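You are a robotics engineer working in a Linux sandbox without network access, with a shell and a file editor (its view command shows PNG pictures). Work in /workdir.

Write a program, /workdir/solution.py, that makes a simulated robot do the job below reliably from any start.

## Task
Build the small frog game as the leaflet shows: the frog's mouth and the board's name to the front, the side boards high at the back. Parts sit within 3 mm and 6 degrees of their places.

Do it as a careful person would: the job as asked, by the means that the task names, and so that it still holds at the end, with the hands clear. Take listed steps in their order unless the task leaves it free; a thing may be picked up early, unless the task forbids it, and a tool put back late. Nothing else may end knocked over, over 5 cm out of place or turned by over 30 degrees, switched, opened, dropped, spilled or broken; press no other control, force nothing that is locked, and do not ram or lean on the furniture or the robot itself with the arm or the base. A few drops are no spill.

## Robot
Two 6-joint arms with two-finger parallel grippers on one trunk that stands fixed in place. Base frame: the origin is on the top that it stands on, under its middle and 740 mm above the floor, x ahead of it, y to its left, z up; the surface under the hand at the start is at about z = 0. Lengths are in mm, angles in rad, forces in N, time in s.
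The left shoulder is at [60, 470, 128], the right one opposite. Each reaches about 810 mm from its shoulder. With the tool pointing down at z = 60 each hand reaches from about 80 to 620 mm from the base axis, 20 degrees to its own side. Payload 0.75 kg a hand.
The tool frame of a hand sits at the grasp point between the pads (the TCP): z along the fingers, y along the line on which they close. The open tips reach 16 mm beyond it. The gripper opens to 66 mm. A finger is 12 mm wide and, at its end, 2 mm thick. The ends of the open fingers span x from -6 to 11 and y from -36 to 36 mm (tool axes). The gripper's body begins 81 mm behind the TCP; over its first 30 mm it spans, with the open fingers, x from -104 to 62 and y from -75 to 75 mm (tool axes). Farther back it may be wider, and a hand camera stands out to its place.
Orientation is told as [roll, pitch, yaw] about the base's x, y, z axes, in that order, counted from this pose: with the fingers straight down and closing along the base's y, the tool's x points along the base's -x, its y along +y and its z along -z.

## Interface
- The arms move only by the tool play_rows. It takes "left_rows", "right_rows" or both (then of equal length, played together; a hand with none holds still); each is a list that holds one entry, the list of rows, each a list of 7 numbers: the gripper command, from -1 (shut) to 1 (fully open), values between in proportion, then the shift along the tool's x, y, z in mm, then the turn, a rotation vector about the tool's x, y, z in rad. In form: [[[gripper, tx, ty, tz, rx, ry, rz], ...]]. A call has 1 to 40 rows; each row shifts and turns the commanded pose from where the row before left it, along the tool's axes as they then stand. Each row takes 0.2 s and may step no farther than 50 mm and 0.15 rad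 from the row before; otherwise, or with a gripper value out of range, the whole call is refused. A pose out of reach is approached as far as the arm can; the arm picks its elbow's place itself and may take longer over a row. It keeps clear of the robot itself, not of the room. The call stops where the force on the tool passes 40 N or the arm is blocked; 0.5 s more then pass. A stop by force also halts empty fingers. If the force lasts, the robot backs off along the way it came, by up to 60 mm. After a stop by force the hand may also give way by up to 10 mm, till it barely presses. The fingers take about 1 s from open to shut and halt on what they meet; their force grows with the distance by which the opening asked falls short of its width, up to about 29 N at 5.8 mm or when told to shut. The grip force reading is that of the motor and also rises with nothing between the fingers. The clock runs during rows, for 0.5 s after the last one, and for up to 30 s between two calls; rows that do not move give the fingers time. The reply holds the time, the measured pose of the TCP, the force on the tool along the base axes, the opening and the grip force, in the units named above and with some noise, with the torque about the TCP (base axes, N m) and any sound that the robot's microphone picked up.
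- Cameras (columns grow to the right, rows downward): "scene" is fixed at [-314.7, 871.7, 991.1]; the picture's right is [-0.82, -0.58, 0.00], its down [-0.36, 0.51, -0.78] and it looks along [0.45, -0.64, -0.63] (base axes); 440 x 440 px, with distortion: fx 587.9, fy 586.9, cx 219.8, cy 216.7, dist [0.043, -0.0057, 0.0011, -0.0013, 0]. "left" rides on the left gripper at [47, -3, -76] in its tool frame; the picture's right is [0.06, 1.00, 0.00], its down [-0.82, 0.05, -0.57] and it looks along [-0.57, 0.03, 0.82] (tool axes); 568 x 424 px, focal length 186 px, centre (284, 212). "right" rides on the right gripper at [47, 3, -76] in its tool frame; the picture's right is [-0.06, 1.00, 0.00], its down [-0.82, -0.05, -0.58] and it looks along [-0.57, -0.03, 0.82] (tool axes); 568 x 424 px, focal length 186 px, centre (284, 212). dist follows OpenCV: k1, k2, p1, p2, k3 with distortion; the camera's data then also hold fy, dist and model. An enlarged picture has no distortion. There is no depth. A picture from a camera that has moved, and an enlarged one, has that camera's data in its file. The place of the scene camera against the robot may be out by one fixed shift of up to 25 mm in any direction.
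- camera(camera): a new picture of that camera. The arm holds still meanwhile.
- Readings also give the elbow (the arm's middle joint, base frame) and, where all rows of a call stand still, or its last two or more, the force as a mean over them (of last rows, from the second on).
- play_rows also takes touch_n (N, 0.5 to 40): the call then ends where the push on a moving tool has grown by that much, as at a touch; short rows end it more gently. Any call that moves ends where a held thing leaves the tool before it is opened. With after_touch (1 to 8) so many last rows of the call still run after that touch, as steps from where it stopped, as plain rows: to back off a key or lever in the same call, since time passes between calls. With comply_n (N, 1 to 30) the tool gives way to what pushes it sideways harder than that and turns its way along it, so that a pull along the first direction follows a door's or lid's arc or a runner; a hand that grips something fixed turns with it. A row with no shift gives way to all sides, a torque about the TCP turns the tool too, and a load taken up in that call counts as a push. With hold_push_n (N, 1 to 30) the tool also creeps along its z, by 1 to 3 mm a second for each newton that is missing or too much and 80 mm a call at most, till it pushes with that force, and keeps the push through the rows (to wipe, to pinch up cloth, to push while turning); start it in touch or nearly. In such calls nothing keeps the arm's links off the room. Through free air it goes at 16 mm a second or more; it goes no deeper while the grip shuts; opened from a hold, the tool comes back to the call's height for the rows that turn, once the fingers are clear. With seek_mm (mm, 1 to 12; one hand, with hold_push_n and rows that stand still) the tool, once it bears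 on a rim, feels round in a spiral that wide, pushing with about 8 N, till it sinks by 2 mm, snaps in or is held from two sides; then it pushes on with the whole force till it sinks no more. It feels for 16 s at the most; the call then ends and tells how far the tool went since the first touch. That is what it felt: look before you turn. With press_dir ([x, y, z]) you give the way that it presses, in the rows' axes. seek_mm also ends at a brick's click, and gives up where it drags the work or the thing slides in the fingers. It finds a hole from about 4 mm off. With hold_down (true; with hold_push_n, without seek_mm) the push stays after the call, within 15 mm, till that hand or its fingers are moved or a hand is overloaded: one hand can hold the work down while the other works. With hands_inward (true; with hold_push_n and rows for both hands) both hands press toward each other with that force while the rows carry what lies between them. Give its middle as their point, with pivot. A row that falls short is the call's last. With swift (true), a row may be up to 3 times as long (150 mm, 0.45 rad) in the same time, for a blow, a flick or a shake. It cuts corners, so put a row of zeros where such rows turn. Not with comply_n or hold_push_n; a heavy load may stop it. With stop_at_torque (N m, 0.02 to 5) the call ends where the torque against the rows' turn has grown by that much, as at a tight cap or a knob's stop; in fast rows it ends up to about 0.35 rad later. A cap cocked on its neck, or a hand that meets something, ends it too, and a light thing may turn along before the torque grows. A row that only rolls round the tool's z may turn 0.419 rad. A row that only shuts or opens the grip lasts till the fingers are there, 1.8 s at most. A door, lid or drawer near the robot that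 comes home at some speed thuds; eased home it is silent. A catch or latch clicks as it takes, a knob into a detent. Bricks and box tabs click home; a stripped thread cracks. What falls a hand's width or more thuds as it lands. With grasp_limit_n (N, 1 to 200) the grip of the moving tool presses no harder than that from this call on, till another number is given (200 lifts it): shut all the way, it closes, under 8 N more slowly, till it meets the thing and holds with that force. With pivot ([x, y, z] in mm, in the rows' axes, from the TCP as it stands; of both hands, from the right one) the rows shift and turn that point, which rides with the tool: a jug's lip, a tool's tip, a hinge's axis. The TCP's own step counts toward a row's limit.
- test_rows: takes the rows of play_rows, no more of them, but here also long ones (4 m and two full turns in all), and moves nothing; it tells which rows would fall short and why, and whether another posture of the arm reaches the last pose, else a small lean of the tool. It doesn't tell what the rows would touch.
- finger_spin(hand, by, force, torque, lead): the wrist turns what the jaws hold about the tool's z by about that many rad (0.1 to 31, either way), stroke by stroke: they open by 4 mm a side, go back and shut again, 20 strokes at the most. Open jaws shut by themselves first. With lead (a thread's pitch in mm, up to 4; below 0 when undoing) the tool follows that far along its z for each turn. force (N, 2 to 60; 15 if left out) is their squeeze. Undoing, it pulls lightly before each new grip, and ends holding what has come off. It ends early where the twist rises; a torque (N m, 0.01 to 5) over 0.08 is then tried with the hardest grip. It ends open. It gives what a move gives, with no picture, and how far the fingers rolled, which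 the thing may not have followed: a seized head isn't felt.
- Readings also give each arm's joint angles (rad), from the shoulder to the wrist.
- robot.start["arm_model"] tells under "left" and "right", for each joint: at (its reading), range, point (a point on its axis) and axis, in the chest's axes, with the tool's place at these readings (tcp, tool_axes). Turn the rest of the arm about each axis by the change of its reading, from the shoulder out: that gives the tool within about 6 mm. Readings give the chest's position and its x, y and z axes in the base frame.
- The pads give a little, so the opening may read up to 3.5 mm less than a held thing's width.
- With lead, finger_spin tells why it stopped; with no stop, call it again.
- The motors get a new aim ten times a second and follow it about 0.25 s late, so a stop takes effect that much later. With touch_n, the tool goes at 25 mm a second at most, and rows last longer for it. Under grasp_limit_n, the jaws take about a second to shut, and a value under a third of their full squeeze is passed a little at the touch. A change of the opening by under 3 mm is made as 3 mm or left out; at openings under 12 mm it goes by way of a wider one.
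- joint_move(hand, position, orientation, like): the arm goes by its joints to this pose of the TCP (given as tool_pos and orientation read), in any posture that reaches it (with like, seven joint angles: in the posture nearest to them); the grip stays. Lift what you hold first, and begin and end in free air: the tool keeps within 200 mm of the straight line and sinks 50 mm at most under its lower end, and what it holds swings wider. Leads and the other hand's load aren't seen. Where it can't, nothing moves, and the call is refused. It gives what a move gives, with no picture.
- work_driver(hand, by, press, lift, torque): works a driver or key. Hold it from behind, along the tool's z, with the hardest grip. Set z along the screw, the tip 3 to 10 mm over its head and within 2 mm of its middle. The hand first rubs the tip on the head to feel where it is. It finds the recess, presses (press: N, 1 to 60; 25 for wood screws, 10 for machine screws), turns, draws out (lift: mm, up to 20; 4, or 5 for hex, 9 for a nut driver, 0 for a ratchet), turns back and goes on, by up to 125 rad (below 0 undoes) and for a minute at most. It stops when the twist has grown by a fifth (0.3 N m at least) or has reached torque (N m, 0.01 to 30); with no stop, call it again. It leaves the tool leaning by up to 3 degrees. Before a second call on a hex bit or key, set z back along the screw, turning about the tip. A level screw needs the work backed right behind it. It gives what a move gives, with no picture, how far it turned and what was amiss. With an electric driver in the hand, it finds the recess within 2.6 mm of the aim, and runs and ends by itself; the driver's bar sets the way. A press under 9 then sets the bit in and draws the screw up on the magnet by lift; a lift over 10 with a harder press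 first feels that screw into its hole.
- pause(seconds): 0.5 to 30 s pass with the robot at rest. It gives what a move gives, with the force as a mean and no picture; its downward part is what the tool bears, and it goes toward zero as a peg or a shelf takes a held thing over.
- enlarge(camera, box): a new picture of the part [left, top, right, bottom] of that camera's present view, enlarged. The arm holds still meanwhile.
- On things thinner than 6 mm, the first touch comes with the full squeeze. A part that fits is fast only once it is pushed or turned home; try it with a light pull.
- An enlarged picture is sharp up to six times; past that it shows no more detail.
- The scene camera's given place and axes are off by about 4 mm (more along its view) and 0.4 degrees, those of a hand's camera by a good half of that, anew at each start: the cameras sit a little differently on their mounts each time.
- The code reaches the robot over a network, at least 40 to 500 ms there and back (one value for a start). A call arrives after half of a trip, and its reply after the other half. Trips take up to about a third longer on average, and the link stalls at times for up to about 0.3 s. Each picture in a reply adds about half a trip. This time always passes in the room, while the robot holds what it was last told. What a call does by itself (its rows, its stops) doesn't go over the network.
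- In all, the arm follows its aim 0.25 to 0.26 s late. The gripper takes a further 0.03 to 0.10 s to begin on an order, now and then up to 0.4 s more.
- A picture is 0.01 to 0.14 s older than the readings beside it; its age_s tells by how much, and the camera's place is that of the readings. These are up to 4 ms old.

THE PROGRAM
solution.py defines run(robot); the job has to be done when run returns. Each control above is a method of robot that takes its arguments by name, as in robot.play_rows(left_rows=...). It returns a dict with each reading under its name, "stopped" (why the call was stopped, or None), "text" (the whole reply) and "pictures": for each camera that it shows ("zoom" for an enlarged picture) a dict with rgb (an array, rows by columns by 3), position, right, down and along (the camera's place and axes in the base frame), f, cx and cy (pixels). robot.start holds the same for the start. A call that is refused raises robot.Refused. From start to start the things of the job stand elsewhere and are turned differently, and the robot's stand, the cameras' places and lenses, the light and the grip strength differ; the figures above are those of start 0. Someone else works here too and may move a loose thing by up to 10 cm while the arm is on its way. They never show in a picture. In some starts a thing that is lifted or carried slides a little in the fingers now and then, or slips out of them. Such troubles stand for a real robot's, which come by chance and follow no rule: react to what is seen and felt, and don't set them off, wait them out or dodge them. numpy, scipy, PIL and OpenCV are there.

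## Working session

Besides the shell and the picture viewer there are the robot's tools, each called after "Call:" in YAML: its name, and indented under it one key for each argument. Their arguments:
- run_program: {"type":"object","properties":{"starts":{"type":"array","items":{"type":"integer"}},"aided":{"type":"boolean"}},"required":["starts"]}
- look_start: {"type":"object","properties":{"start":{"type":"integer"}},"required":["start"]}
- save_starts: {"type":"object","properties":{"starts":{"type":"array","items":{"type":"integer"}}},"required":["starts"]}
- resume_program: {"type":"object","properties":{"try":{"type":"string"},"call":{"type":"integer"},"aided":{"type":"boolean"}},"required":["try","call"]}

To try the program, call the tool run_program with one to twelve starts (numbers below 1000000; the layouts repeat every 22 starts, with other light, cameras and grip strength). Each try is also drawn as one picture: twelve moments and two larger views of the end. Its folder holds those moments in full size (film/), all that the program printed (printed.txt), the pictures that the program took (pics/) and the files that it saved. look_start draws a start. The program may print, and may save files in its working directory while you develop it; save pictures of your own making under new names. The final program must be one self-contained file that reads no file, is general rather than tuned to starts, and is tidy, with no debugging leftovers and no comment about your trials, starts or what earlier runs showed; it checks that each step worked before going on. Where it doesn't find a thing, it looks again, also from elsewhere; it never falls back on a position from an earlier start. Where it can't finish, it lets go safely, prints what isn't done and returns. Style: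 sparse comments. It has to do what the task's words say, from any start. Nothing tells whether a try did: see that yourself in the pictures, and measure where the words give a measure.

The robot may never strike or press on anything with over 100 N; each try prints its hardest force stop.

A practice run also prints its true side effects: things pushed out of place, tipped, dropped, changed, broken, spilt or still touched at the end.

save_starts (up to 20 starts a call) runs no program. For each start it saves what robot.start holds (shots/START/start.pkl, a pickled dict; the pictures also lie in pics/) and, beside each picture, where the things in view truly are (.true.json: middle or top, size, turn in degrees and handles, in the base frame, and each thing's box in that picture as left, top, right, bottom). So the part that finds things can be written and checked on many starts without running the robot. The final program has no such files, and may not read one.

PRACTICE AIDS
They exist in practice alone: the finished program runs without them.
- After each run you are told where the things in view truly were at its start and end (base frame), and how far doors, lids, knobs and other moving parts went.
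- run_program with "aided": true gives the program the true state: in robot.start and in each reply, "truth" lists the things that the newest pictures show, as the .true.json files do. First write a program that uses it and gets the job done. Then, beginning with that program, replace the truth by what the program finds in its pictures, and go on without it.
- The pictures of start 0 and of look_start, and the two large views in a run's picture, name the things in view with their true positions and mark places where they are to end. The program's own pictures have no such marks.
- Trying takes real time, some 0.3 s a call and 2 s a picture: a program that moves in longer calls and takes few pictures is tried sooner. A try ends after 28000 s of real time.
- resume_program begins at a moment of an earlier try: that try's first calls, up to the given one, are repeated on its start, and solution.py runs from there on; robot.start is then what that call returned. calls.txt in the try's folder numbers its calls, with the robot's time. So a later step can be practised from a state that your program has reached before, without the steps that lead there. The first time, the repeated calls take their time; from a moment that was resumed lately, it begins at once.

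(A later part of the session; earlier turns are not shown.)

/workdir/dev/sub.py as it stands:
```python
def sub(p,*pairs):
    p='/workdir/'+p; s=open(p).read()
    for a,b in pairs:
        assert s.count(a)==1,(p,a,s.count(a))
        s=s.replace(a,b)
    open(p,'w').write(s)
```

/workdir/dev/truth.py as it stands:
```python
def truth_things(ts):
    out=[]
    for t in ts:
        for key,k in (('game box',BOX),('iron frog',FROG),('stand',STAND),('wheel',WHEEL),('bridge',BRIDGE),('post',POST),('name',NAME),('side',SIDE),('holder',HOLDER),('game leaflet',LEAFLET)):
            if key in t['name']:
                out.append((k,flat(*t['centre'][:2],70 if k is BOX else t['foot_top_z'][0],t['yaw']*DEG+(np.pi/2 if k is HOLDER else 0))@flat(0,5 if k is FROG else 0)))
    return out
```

```bash
cd /workdir; ls; cat dev/build.sh; wc -l src/*.py solution.py
```

```text
dev
pics
runs
shots
solution.py
src
start0
#!/bin/bash
# usage: build.sh final | dev | aided
cd /workdir
python - "$@" <<'P'
import sys,glob
mode=sys.argv[1]
s='\n'.join(open(f).read() for f in sorted(glob.glob('src/*.py')))
if mode!='final': s+='\n'+open('dev/truth.py').read()+open('dev/hook.py').read()
if mode=='aided': s+=open('dev/aid.py').read()
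for extra in sys.argv[2:]: s+=open(extra).read()
open('solution.py','w').write(s); compile(s,'solution.py','exec'); print(mode,s.count('\n'),'lines')
P
    92 src/a_geometry.py
   107 src/b_shapes.py
   186 src/c_models.py
   228 src/d_vision.py
   304 src/e_arm.py
   324 src/f_plan.py
   188 src/g_sight.py
   219 src/h_survey.py
   365 src/i_work.py
  2021 solution.py
  4034 total
```

```bash
cd /workdir; diff -ru /tmp/src_v1 src; cat /tmp/p21.py
```

```text
diff -ru /tmp/src_v1/c_models.py src/c_models.py
--- /tmp/src_v1/c_models.py	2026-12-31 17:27:07.285931511 +0000
+++ src/c_models.py	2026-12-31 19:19:41.086977513 +0000
@@ -74,7 +74,7 @@
 KEEP_OUT = Shape([drum(0, 0, (0, 84), 114, 24)], spacing=12)
 POLE = Shape([drum(0, 0, (0, 38), 52), drum(0, 0, (38, 80), 37),
               np.vstack([ring(0, 0, 70, 21, 8), ring(-175, 0, 570, 21, 8)])], spacing=20)
-BEYOND = Shape([block((150, 1200), (580, 1200), (0, 900))], spacing=2000)
+BEYOND = Shape([block((340, 1200), (580, 1200), (0, 900))], spacing=2000)
 
 
 @functools.cache
@@ -146,7 +146,7 @@
              pinch(flat(0, 0, 18, np.pi / 2), 41, 56, 4, tip=11, firm=False)]
     holds += [pinch(flat(x, 0, 23), 18, 32, 4, tip=9, firm=False) for x in (18, -18)]
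     return Kind("bridge", shape, [block((-33, 33), (-9, 9), (0, 6)), hoop], BLACK, turns=2, depth=11.5, holds=holds,
-                sides=[(0, 1, 0), (83, 0, 56)],
+                sides=[(0, 1, 0), (83, 0, 56), (0, 0, 1)],
                 handles=[(flat(0, 0, 19, np.pi / 2), 41)] + [(flat(x, 0, 19, a), width) for x in (19, -19)
                                                              for a, width in ((0, 18), (np.pi / 2, 3))])
 
diff -ru /tmp/src_v1/h_survey.py src/h_survey.py
--- /tmp/src_v1/h_survey.py	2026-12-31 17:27:07.285970411 +0000
+++ src/h_survey.py	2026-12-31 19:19:41.087595923 +0000
@@ -3,6 +3,7 @@
 
 SPOTS = block(range(-120, 700, 60), range(-540, 541, 60), (20,))
 TILE = [142, 0, 426, 212]
+HOLE_SINK = 16.0
 LOW_THINGS = Shape([block((-100, 900), (-700, 700), (0, 125))], spacing=200)
 FAR_THINGS = Shape([block((520, 900), (-330, 330), (0, 280))], spacing=200)
 
@@ -133,7 +134,8 @@
             return False
         for other in self.known(*holders):
             gap = Room([(other.kind.bulk, other.T)]).clearance(kind.shape, T, table=False)
-            if gap < (0 if kind in BOARDS and other.kind in BOARDS else -4):
+            sunk = other.kind is BOX and lean_of(T) > 0.3 and apply(T, kind.shape.middle)[2] > BOX_TOP
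+            if gap < (0 if kind in BOARDS and other.kind in BOARDS else -HOLE_SINK if sunk else -4):
                 return False
         T = lettered(view, T, others) if kind is NAME else T
         if T is None or kind is SIDE and not shows_face(view, T):
diff -ru /tmp/src_v1/i_work.py src/i_work.py
--- /tmp/src_v1/i_work.py	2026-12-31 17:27:07.285948491 +0000
+++ src/i_work.py	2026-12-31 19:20:06.877076715 +0000
@@ -16,7 +16,7 @@
     def __init__(self, robot):
         super().__init__(robot)
         self.surveyed, self.box_lost, self.aim = False, False, None
-        self.inspected, self.squared = [], []
+        self.inspected, self.squared = {}, []
 
     def check_box(self, arm):
         if not self.sight_box(arm):
@@ -160,6 +160,9 @@
             if on_box:
                 (self.sight_box if watched else self.check_box)(arm)
             if not self.sight_held(watcher, part) and seating:
+                if watcher is arm:
+                    self.put_down(arm)
+                    self.lose(part)
                 raise Trouble(f"the {kind.name} isn't seen in the hand")
             if looks and near(arm.T, hover(depth + 10), 9, 0.05):
                 break
@@ -189,14 +192,15 @@
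             self.lose(part)
 
     def trim(self, part, tries, arm=None):
-        """Checks a seated part and sets it straight, till it is or that many tries have gone on it."""
+        """Checks a seated part and sets it straight, with that many tries in all; tells whether it is straight."""
         while (out := np.abs(off := self.inspect(part, arm)) > STRAIGHT).any() and self.squared.count(part) < tries:
             self.squared.append(part)
             if out[0] or out[5]:
-                arm = self.square(part, off)
+                arm = self.square(part, off * (1, 1, 1, 0, 0, 1))
             if part.kind is WHEEL:
                 self.prop(part)
                 arm = None
+        return not out.any()
 
     def inspect(self, part, arm=None):
         """Looks, from up to three sides, whether the part is on its seat, and tells how it lies in its play there."""
@@ -297,8 +301,7 @@
             (self.hand_over if route.taker else self.place)(part, route)
         else:
             for part in sorted(unchecked, key=lambda t: t.kind is WHEEL):
-                self.trim(part, 6)
-                self.inspected.append(part)
+                self.inspected[part] = self.trim(part, 6)
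             for arm in self.arms:
                 self.rest(arm)
             return True
@@ -310,7 +313,10 @@
             part = self.load(arm)
             arm.relax()
             if part and not holding(arm, part.width):
-                print(f"the {part.kind.name} has slipped out of the hand")
+                wedged = arm.width > 1.5
+                print(f"the {part.kind.name} has slipped {'in' if wedged else 'out of'} the hand")
+                if wedged:
+                    self.put_down(arm)
                 self.lose(part)
             if not self.load(arm):
                 arm.grip(FULL_OPEN if part else max(arm.opening, min(arm.width + 12, FULL_OPEN)))
@@ -321,12 +327,13 @@
         part = self.load(arm)
         if part:
             room = self.room(part)
-            T = next(T for poses in self.stops(part, room, rest=on_tips(np.eye(4), part.hold.grasp)) for T in poses
-                     if self.strain(arm, room, T @ inverse(part.local), part.width + 12, HOVER, False) < np.inf)
+            T = next(T for gap in (50, 8) for poses in self.stops(part, room, gap, on_tips(np.eye(4), part.hold.grasp))
+                     for T in poses if T[2, 3] < BOX_TOP - 1
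+                     and self.strain(arm, room, T @ inverse(part.local), FULL_OPEN, HOVER, False) < np.inf)
             self.travel(arm, shifted(T @ inverse(part.local), HOVER * EZ))
             self.set_down(arm, part, T)
             part.put(T)
-            self.let_go(arm, part.width + 12)
+            self.let_go(arm, FULL_OPEN)
         self.rest(arm)
 
     def attempt(self, action, *arguments):
@@ -344,7 +351,8 @@
         most, tries = 0, 0
         while tries < PATIENCE and self.vain_scans < 4:
             if self.attempt(self.advance):
-                print("the frog game is built")
+                askew = [part.kind.name for part, straight in self.inspected.items() if not straight]
+                print("seated but not straight: " + ", ".join(askew) if askew else "the frog game is built")
                 return
             seated = sum(t.seat is not None for t in self.things)
             most, tries = max(most, seated), 0 if seated > most else tries + 1
exec(open('/workdir/dev/lib.py').read())
R=FakeRobot(21); W=Builder(R)
W.box.put_box(flat(361,-49,70,-91*DEG))
def put(kind,x,y,yaw,z=0):
    t=W.missing(kind)[0]; t.put(flat(x,y,z,yaw*DEG)); return t
for p in ((151,-183,-80),(227,-404,141),(441,-340,179),(419,-275,53)): put(POST,*p)
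for kind,seats in STEPS[:3]:
    t=W.missing(kind)[0]; t.put(W.box.T@seats[0],W.box); t.seat=seats[0]
t=W.missing(BRIDGE)[0]; t.put(W.box.T@STEPS[3][1][1],W.box); t.seat=STEPS[3][1][1]
print(t.T[:3,3])
b=put(BRIDGE,201,-511,157)
arm=W.arms[1]; print(arm.shoulder)
room=W.room(b)
for g in BRIDGE.grasps:
    T=b.T@g.T
    poses=[T,shifted(T,30*EZ),backed(T,APPROACH),backed(T,APPROACH/2)]
    gr=arm.bodies(T,g.opening)[0][0]
    print(g.firm,'w',g.width,'z',np.round(T[:3,2],2),'cost %.1f'%g.cost,'slack',np.round([arm.slack(P) for P in poses[:3]],2),'clear',np.round([W.clearance(arm,room,P,g.opening) for P in poses],0),'leeway %.0f'%arm.leeway(T,gr),'strain %.1f'%W.strain(arm,room,T,g.opening,30,False), np.round(joints(arm.shoulder,T),2))
print(W.next_move(BRIDGE,[STEPS[3][1][0]]))
```

```bash
cd /workdir; timeout 300 python /tmp/p21.py 2>&1 | tail -5
```

```text
False w 18 z [-0.43  0.18 -0.88] cost 4.9 slack [0.61 0.64 0.64] clear [-28. -28. -45. -39.] leeway 35 strain inf [-0.34  0.01  2.39  0.03  1.23  0.05]
False w 18 z [ 0.43 -0.18 -0.88] cost 4.9 slack [0.02 0.1  0.15] clear [-11.   6. -23.  -7.] leeway -11 strain inf [-0.15 -0.82  2.98 -0.24  0.51  0.43]
False w 18 z [-0.59  0.25 -0.77] cost 5.8 slack [0.72 0.64 0.51] clear [-38. -38. -58. -49.] leeway 34 strain inf [-0.34  0.17  2.28  0.04  1.38  0.04]
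False w 18 z [ 0.59 -0.25 -0.77] cost 5.8 slack [-0.12 -0.03  0.03] clear [-32. -23. -40. -26.] leeway -32 strain inf [ 0.1  -1.    3.12 -0.7   0.5   1.04]
(<__main__.Route object at 0x7f454c128ed0>, <__main__.Thing object at 0x7f454c0d4e90>)
```

```bash
cd /workdir; cp /tmp/src_v1/h_survey.py src/h_survey.py; python - <<'P'
exec(open('dev/sub.py').read())
sub('src/c_models.py',("sides=[(0, 1, 0), (83, 0, 56), (0, 0, 1)],","sides=[(0, 1, 0), (83, 0, 56)],"))
P
diff -ru /tmp/src_v1 src | grep -c '^[+-]'; dev/build.sh final; awk 'length>124' solution.py | wc -l; python -m pyflakes solution.py 2>&1 | head; cp -r src /tmp/src_v2; cp solution.py /tmp/final_v2.py; cat src/i_work.py
```

```text
34
final 2019 lines
0
python3.13: No module named pyflakes

# -------------------------------------------------------------------- work

PATIENCE = 20
STRAIGHT = np.array([1.4] * 3 + [4.7 * DEG] * 3)
PROP_LEAN = 8.8 * DEG  # the fingers taper by 6 degrees


def holding(arm, width):
    return 0.35 * width < arm.width < width + 4


class Builder(Surveyor):
    """Takes the parts to their seats."""

    def __init__(self, robot):
        super().__init__(robot)
        self.surveyed, self.box_lost, self.aim = False, False, None
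        self.inspected, self.squared = {}, []

    def check_box(self, arm):
        if not self.sight_box(arm):
            self.box_lost = True
            raise Trouble("the box isn't where it was")

    def enter(self, arm, T):
        """Takes the open fingers round a part, to the tool pose T."""
        if not arm.reaches(T):
            raise Trouble("that grasp is too near the robot")
        before = backed(T, 45)
        arm.line(before)
        arm.settle(before, 2, tries=3)
        arm.follow(line(before, T, 6))
        if arm.settle(T, 1.5, tries=4) > 3.5:
            raise Trouble("the hand doesn't get round the part")

    def take(self, arm, part, grasp):
        self.enter(arm, part.T @ grasp.T)
        off = difference(arm.T, part.T @ grasp.T) * (1, 0, 1, 0, 1, 0)
        arm.grip(0)
        if not holding(arm, grasp.width):
            self.let_go(arm, grasp.opening)
            raise Trouble(f"the {part.kind.name} was missed")
        part.carrier, part.local, part.grasp = arm, step(off) @ inverse(grasp.T), grasp

    def let_go(self, arm, opening):
        arm.relax()
        arm.grip(min(opening, FULL_OPEN))
        arm.friction.unsettle(0.005)
        arm.line(backed(arm.T, APPROACH), 8)

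    def pick(self, part, route):
        arm, grasp, planned = route.arm, route.grasp, part.T
        self.aim = arm, planned @ grasp.T
        self.rest(self.partner(arm))
        arm.opening = grasp.opening
        self.travel(arm, backed(planned @ grasp.T, APPROACH))
        if part.carrier is self.box:
            self.sight_box(arm)
        if not self.sight_standing(arm, part):
            self.lose(part)
            raise Trouble(f"the {part.kind.name} isn't where it was")
        room = self.room(part)
        if (not near(part.T, planned, 25, 0.3)
                or self.strain(arm, room, part.T @ grasp.T, grasp.opening, 30, False) == np.inf):
            raise Trouble(f"the {part.kind.name} has moved")
        self.take(arm, part, grasp)
        arm.friction.unsettle(0.008)
        rise = next((h for h in (80, 55) if self.strain(arm, room, arm.T, part.width, h, False) < np.inf), 30)
        arm.line(shifted(arm.T, rise * (part.T[:3, 2] if part.kind in BOARDS else EZ)), 8)

    def hand_over(self, board, route):
        giver, taker, grasp = route.arm, route.taker.arm, route.taker.grasp
        self.aim = giver, route.goal @ inverse(board.local)
        self.rest(taker)
        self.travel(*self.aim)
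        self.face(taker, board)
        if not self.sight_held(taker, board):
            raise Trouble("the board isn't seen in the hand")
        T = board.T @ grasp.T
        if (self.strain(taker, self.room(board), T, grasp.opening, 0, False) == np.inf
                or min(self.clearance(taker, Room(giver.bodies()), backed(T, d), 30) for d in (0, APPROACH)) < 10):
            raise Trouble("the board has shifted in the hand")
        self.aim = taker, T
        taker.opening = grasp.opening
        self.travel(taker, backed(T, APPROACH))
        self.take(taker, board, grasp)
        self.let_go(giver, grasp.opening)
        self.rest(giver)

    def set_down(self, arm, part, goal):
        """Lowers the part onto a plain surface; tells whether it got there, give or take a slide in the fingers."""
        for height in (10, 3, -4):
            arm.line(shifted(goal, height * EZ) @ inverse(part.local), 4, free=False)
            if (part.T - goal)[2, 3] > height + 7:
                break
        return (part.T - goal)[2, 3] < 25

    def lower(self, arm, part, goal, watcher=None):
        """Lowers the part onto its seat, circling lightly where it catches; tells whether it went in.
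        A board that catches turns in the fingers, so it's watched, and circles past the posts' tops and feet."""
        centre, lever, depth = np.zeros(2), 4 * max(part.kind.ends[1, 0], 60), part.kind.depth

        def tool(height, x=0.0, y=0.0, yaw=0.0):
            return goal @ flat(centre[0] + x, centre[1] + y, height, yaw) @ inverse(part.local)

        def sink(top, bottom):
            arm.follow(line(tool(top), tool(bottom), 3), free=False)

        def circle(top, bottom, radius):
            angles = np.arange(1, 25) * np.pi / 4
            arm.follow([tool(z, r * np.cos(a), r * np.sin(a), r * np.sin(0.6 * a) / lever) for z, a, r in
                        zip(np.linspace(top, bottom, 24), angles, radius * np.sin(angles / 6))], free=False)

        arm.follow(line(arm.T, tool(depth + 3), 4))
        arm.settle(tool(depth + 3), 1, apply(part.local, part.kind.ends), tries=2)
        last, rounds = depth + 3, [(3, 0), (4, 1.5), (5, 3), (6, 4), (7, 4), (5, 4.5), (8, 4.5)]
        for stage in (depth - 7, depth - 19) if watcher else (*np.arange(depth - 7, 1, -12), -4):
            if watcher and last > depth:
                circle(depth + 1, depth - 4, 3)
                circle(depth - 4, depth - 10, 4)
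            else:
                sink(last, stage)
            while (off := difference(goal, part.T))[2] > max(stage, 0) + (2.5 if last > depth else 4):
                if not rounds:
                    return False
                radius, push = rounds.pop(0)
                centre[:] = np.clip(centre - 0.6 * np.clip(off[:2], -3, 3), -4, 4)
                height = max(stage, off[2] - 8) - push
                circle(height, height, radius)
            last = stage
        if not watcher:
            return np.hypot(*off[:2]) < 4.5
        if self.tipped(watcher, part):
            return False
        centre[:] = 0
        sink(last, POST_FOOT + 6)
        circle(POST_FOOT + 6, POST_FOOT - 14, 3)
        sink(POST_FOOT - 14, -2)
        return True

    def place(self, part, route):
        arm, kind, seating = route.arm, part.kind, route.seat is not None
        depth = kind.depth * seating
        seat = inverse(self.box.T) @ route.goal
        on_box = route.goal[2, 3] > BOX_TOP - 1

        def hover(height):
            return shifted(self.box.T @ seat, height * EZ) @ inverse(part.local)

        self.aim = arm, hover(0)
        watcher = self.partner(arm) if kind in BOARDS else arm
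        self.rest(self.partner(arm))
        self.travel(arm, hover(depth + HOVER))
        self.box.nudge_box()
        if watcher is not arm:
            self.face(watcher, part)
        watched = watcher is not arm and self.sight_box(watcher)
        for looks in range(4):
            if on_box:
                (self.sight_box if watched else self.check_box)(arm)
            if not self.sight_held(watcher, part) and seating:
                if watcher is arm:
                    self.put_down(arm)
                    self.lose(part)
                raise Trouble(f"the {kind.name} isn't seen in the hand")
            if looks and near(arm.T, hover(depth + 10), 9, 0.05):
                break
            if not near(arm.T, hover(depth + 10), 70, 0.15) or self.strain(
                    arm, self.room(part), hover(0), part.width + 12, depth + 10, False) == np.inf:
                self.aim = None
                raise Trouble(f"the {kind.name} has shifted in the hand")
            arm.settle(hover(depth + 10), 2, tries=2)
        if not arm.reaches(hover(0)):
            raise Trouble("that place is too near the robot")
        try:
            goal = self.box.T @ seat
            down = (self.lower(arm, part, goal, None if watcher is arm else watcher) if seating
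                    else self.set_down(arm, part, goal))
        except Stopped:
            down = False
        if not down:
            rise = route.goal[2, 3] + depth + 10 - apply(part.T, kind.bulk.corners)[:, 2].min()
            arm.follow(line(arm.T, shifted(arm.T, rise * EZ), 5), free=False)
            raise Trouble(f"the {kind.name} won't go in")
        part.put(self.box.T @ seat, self.box if on_box else None)
        part.seat = route.seat
        self.let_go(arm, part.width + 12)
        if seating:
            self.trim(part, 0 if kind is WHEEL else 3, watcher)
        elif lean_of(route.goal) > 0.05:
            self.lose(part)

    def trim(self, part, tries, arm=None):
        """Checks a seated part and sets it straight, with that many tries in all; tells whether it is straight."""
        while (out := np.abs(off := self.inspect(part, arm)) > STRAIGHT).any() and self.squared.count(part) < tries:
            self.squared.append(part)
            if out[0] or out[5]:
                arm = self.square(part, off * (1, 1, 1, 0, 0, 1))
            if part.kind is WHEEL:
                self.prop(part)
                arm = None
        return not out.any()

    def inspect(self, part, arm=None):
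        """Looks, from up to three sides, whether the part is on its seat, and tells how it lies in its play there."""
        kind, middle, fits = part.kind, pose(p=part.kind.shape.middle), []
        board = kind in BOARDS
        for slant in ((None, 0.9, -0.9) if board else (None, 0.4, -0.4))[arm is None:]:
            arm = arm if slant is None else self.close_look(kind, part.T, slant, part)
            if arm and self.sight_box(arm):
                rounds = [[part.moved(a * kind.play) for a in ((0, 0.15, -0.15) if kind.play.any() else (0,))],
                          [part.moved(np.array([0, 0, z, 0, pitch, 0])) for z in np.arange(4, kind.depth + 4, 6)
                           for pitch in ((0, 0.09, -0.09) if board else (0,))]]
                fits.append(self.sight([arm], part, [(r, GROOVED if board else SEATED) for r in rounds], 12))
                off = difference(part.T @ middle, fits[-1].T @ middle)
                seen = fits[-1].share > (0.35 if board else 0.5)
                if seen and near(step(off * (1, 1, 1, *(1 - kind.play[3:]))), np.eye(4), 6, 6 * DEG):
                    return off * kind.play
                if board and fits[-1].share > 0.75:
                    break
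        else:
            if len(fits) < 2:
                return np.zeros(6)
        fit = max(fits, key=lambda f: f.merit)
        if fit.share > 0.55:
            part.put(fit.T, self.box)
            part.seat = None
        else:
            self.lose(part)
        raise Trouble(f"the {kind.name} doesn't sit right")

    def approach(self, part, route):
        """Takes the open fingers round a seated part; returns the arm and its pose."""
        if route is None:
            raise Trouble(f"no way to set the {part.kind.name} straight")
        arm, T = self.aim = route.arm, route.goal @ route.grasp.T
        on_box = inverse(self.box.T) @ T
        self.rest(self.partner(arm))
        arm.opening = route.grasp.width + 12
        self.travel(arm, backed(T, APPROACH))
        self.check_box(arm)
        self.enter(arm, self.box.T @ on_box)
        return arm, self.box.T @ on_box

    def square(self, part, off):
        """Grips a part that is off in its seat's play, and takes it to the middle."""
        routes = self.holds(part.kind.twists, part.moved(off), self.room(part), 0, False, True)
        arm, _ = self.approach(part, cheapest(routes))
        opening = arm.opening
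        arm.grip(0)
        arm.settle(part.T @ inverse(part.moved(off)) @ arm.T, 0.8, tries=2, free=False)
        self.let_go(arm, opening)
        return arm

    def prop(self, wheel):
        """Pushes the wheel upright with the flat of a finger, and its axle to the side of the slot, where it can't roll."""
        room, pushes = self.room(wheel), {}
        for sign in (1, -1):
            push = 12.5 * sign * np.cross(wheel.T[:3, 0], EZ)
            for route in self.holds(WHEEL.twists, wheel.moved(np.eye(6)[3] * sign * PROP_LEAN), room, 0, False, True):
                if self.clearance(route.arm, room, shifted(route.goal @ route.grasp.T, push), 54) > 1:
                    pushes[route] = push
        route = cheapest(pushes)
        arm, T = self.approach(wheel, route)
        arm.line(shifted(T, pushes[route]), 1.5, free=False)
        arm.grip(54)
        arm.line(T, 3, free=False)
        arm.line(backed(T, APPROACH), 8)
        arm.robot.pause(seconds=4)

    def free_seats(self):
        steps = [(kind, [s for s in seats if not any(t.seat is s for t in self.things)]) for kind, seats in STEPS]
        return [(kind, seats) for kind, seats in steps if seats]

    def advance(self):
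        """Does the next thing that is due; tells whether the job is done."""
        due, unchecked = self.free_seats(), [t for t in self.things if t.seat is not None and t not in self.inspected]
        if not self.surveyed:
            self.survey()
            self.surveyed = True
        elif self.box_lost:
            self.find_box()
            self.box_lost = False
        elif self.lost is not None:
            self.scan()
        elif due:
            kind, seats = due[0]
            parts = [t for t in self.loose() if t.kind is kind]
            if not parts:
                self.lost = self.box.T[:3, 3]
                return False
            self.unseen = [item for item in self.unseen if item[0] is not LOW_THINGS]
            route, part = self.next_move(kind, seats) or (None, parts[0])
            if route is None:
                if not any(map(self.load, self.arms)):
                    self.lose(part)
                raise Trouble(f"no way to bring the {kind.name} to its seat")
            if part.carrier not in self.arms:
                self.pick(part, route)
            (self.hand_over if route.taker else self.place)(part, route)
        else:
            for part in sorted(unchecked, key=lambda t: t.kind is WHEEL):
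                self.inspected[part] = self.trim(part, 6)
            for arm in self.arms:
                self.rest(arm)
            return True
        return False

    def recover(self):
        """Notes what has left a hand, and draws an empty hand back from what it's close to."""
        for arm in self.arms:
            part = self.load(arm)
            arm.relax()
            if part and not holding(arm, part.width):
                wedged = arm.width > 1.5
                print(f"the {part.kind.name} has slipped {'in' if wedged else 'out of'} the hand")
                if wedged:
                    self.put_down(arm)
                self.lose(part)
            if not self.load(arm):
                arm.grip(FULL_OPEN if part else max(arm.opening, min(arm.width + 12, FULL_OPEN)))
                if self.clearance(arm, self.room(), arm.T, arm.width) < 12 and arm.slack(backed(arm.T, 55)) > 0:
                    arm.line(backed(arm.T, 55), 8)

    def put_down(self, arm):
        part = self.load(arm)
        if part:
            room = self.room(part)
            T = next(T for gap in (50, 8) for poses in self.stops(part, room, gap, on_tips(np.eye(4), part.hold.grasp))
                     for T in poses if T[2, 3] < BOX_TOP - 1
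                     and self.strain(arm, room, T @ inverse(part.local), FULL_OPEN, HOVER, False) < np.inf)
            self.travel(arm, shifted(T @ inverse(part.local), HOVER * EZ))
            self.set_down(arm, part, T)
            part.put(T)
            self.let_go(arm, FULL_OPEN)
        self.rest(arm)

    def attempt(self, action, *arguments):
        self.aim = None
        try:
            return action(*arguments)
        except (Trouble, StopIteration, self.arms[0].robot.Refused) as trouble:
            print(trouble)
            self.failures += [self.aim] if self.aim else []
            if action != self.recover:
                self.attempt(self.recover)
            return False

    def build(self):
        most, tries = 0, 0
        while tries < PATIENCE and self.vain_scans < 4:
            if self.attempt(self.advance):
                askew = [part.kind.name for part, straight in self.inspected.items() if not straight]
                print("seated but not straight: " + ", ".join(askew) if askew else "the frog game is built")
                return
            seated = sum(t.seat is not None for t in self.things)
            most, tries = max(most, seated), 0 if seated > most else tries + 1
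        for arm in self.arms:
            self.attempt(self.put_down, arm)
        print("not in place:", ", ".join(f"{len(seats)} x {kind.name}" for kind, seats in self.free_seats()) or "unchecked")


def run(robot):
    Builder(robot).build()
```

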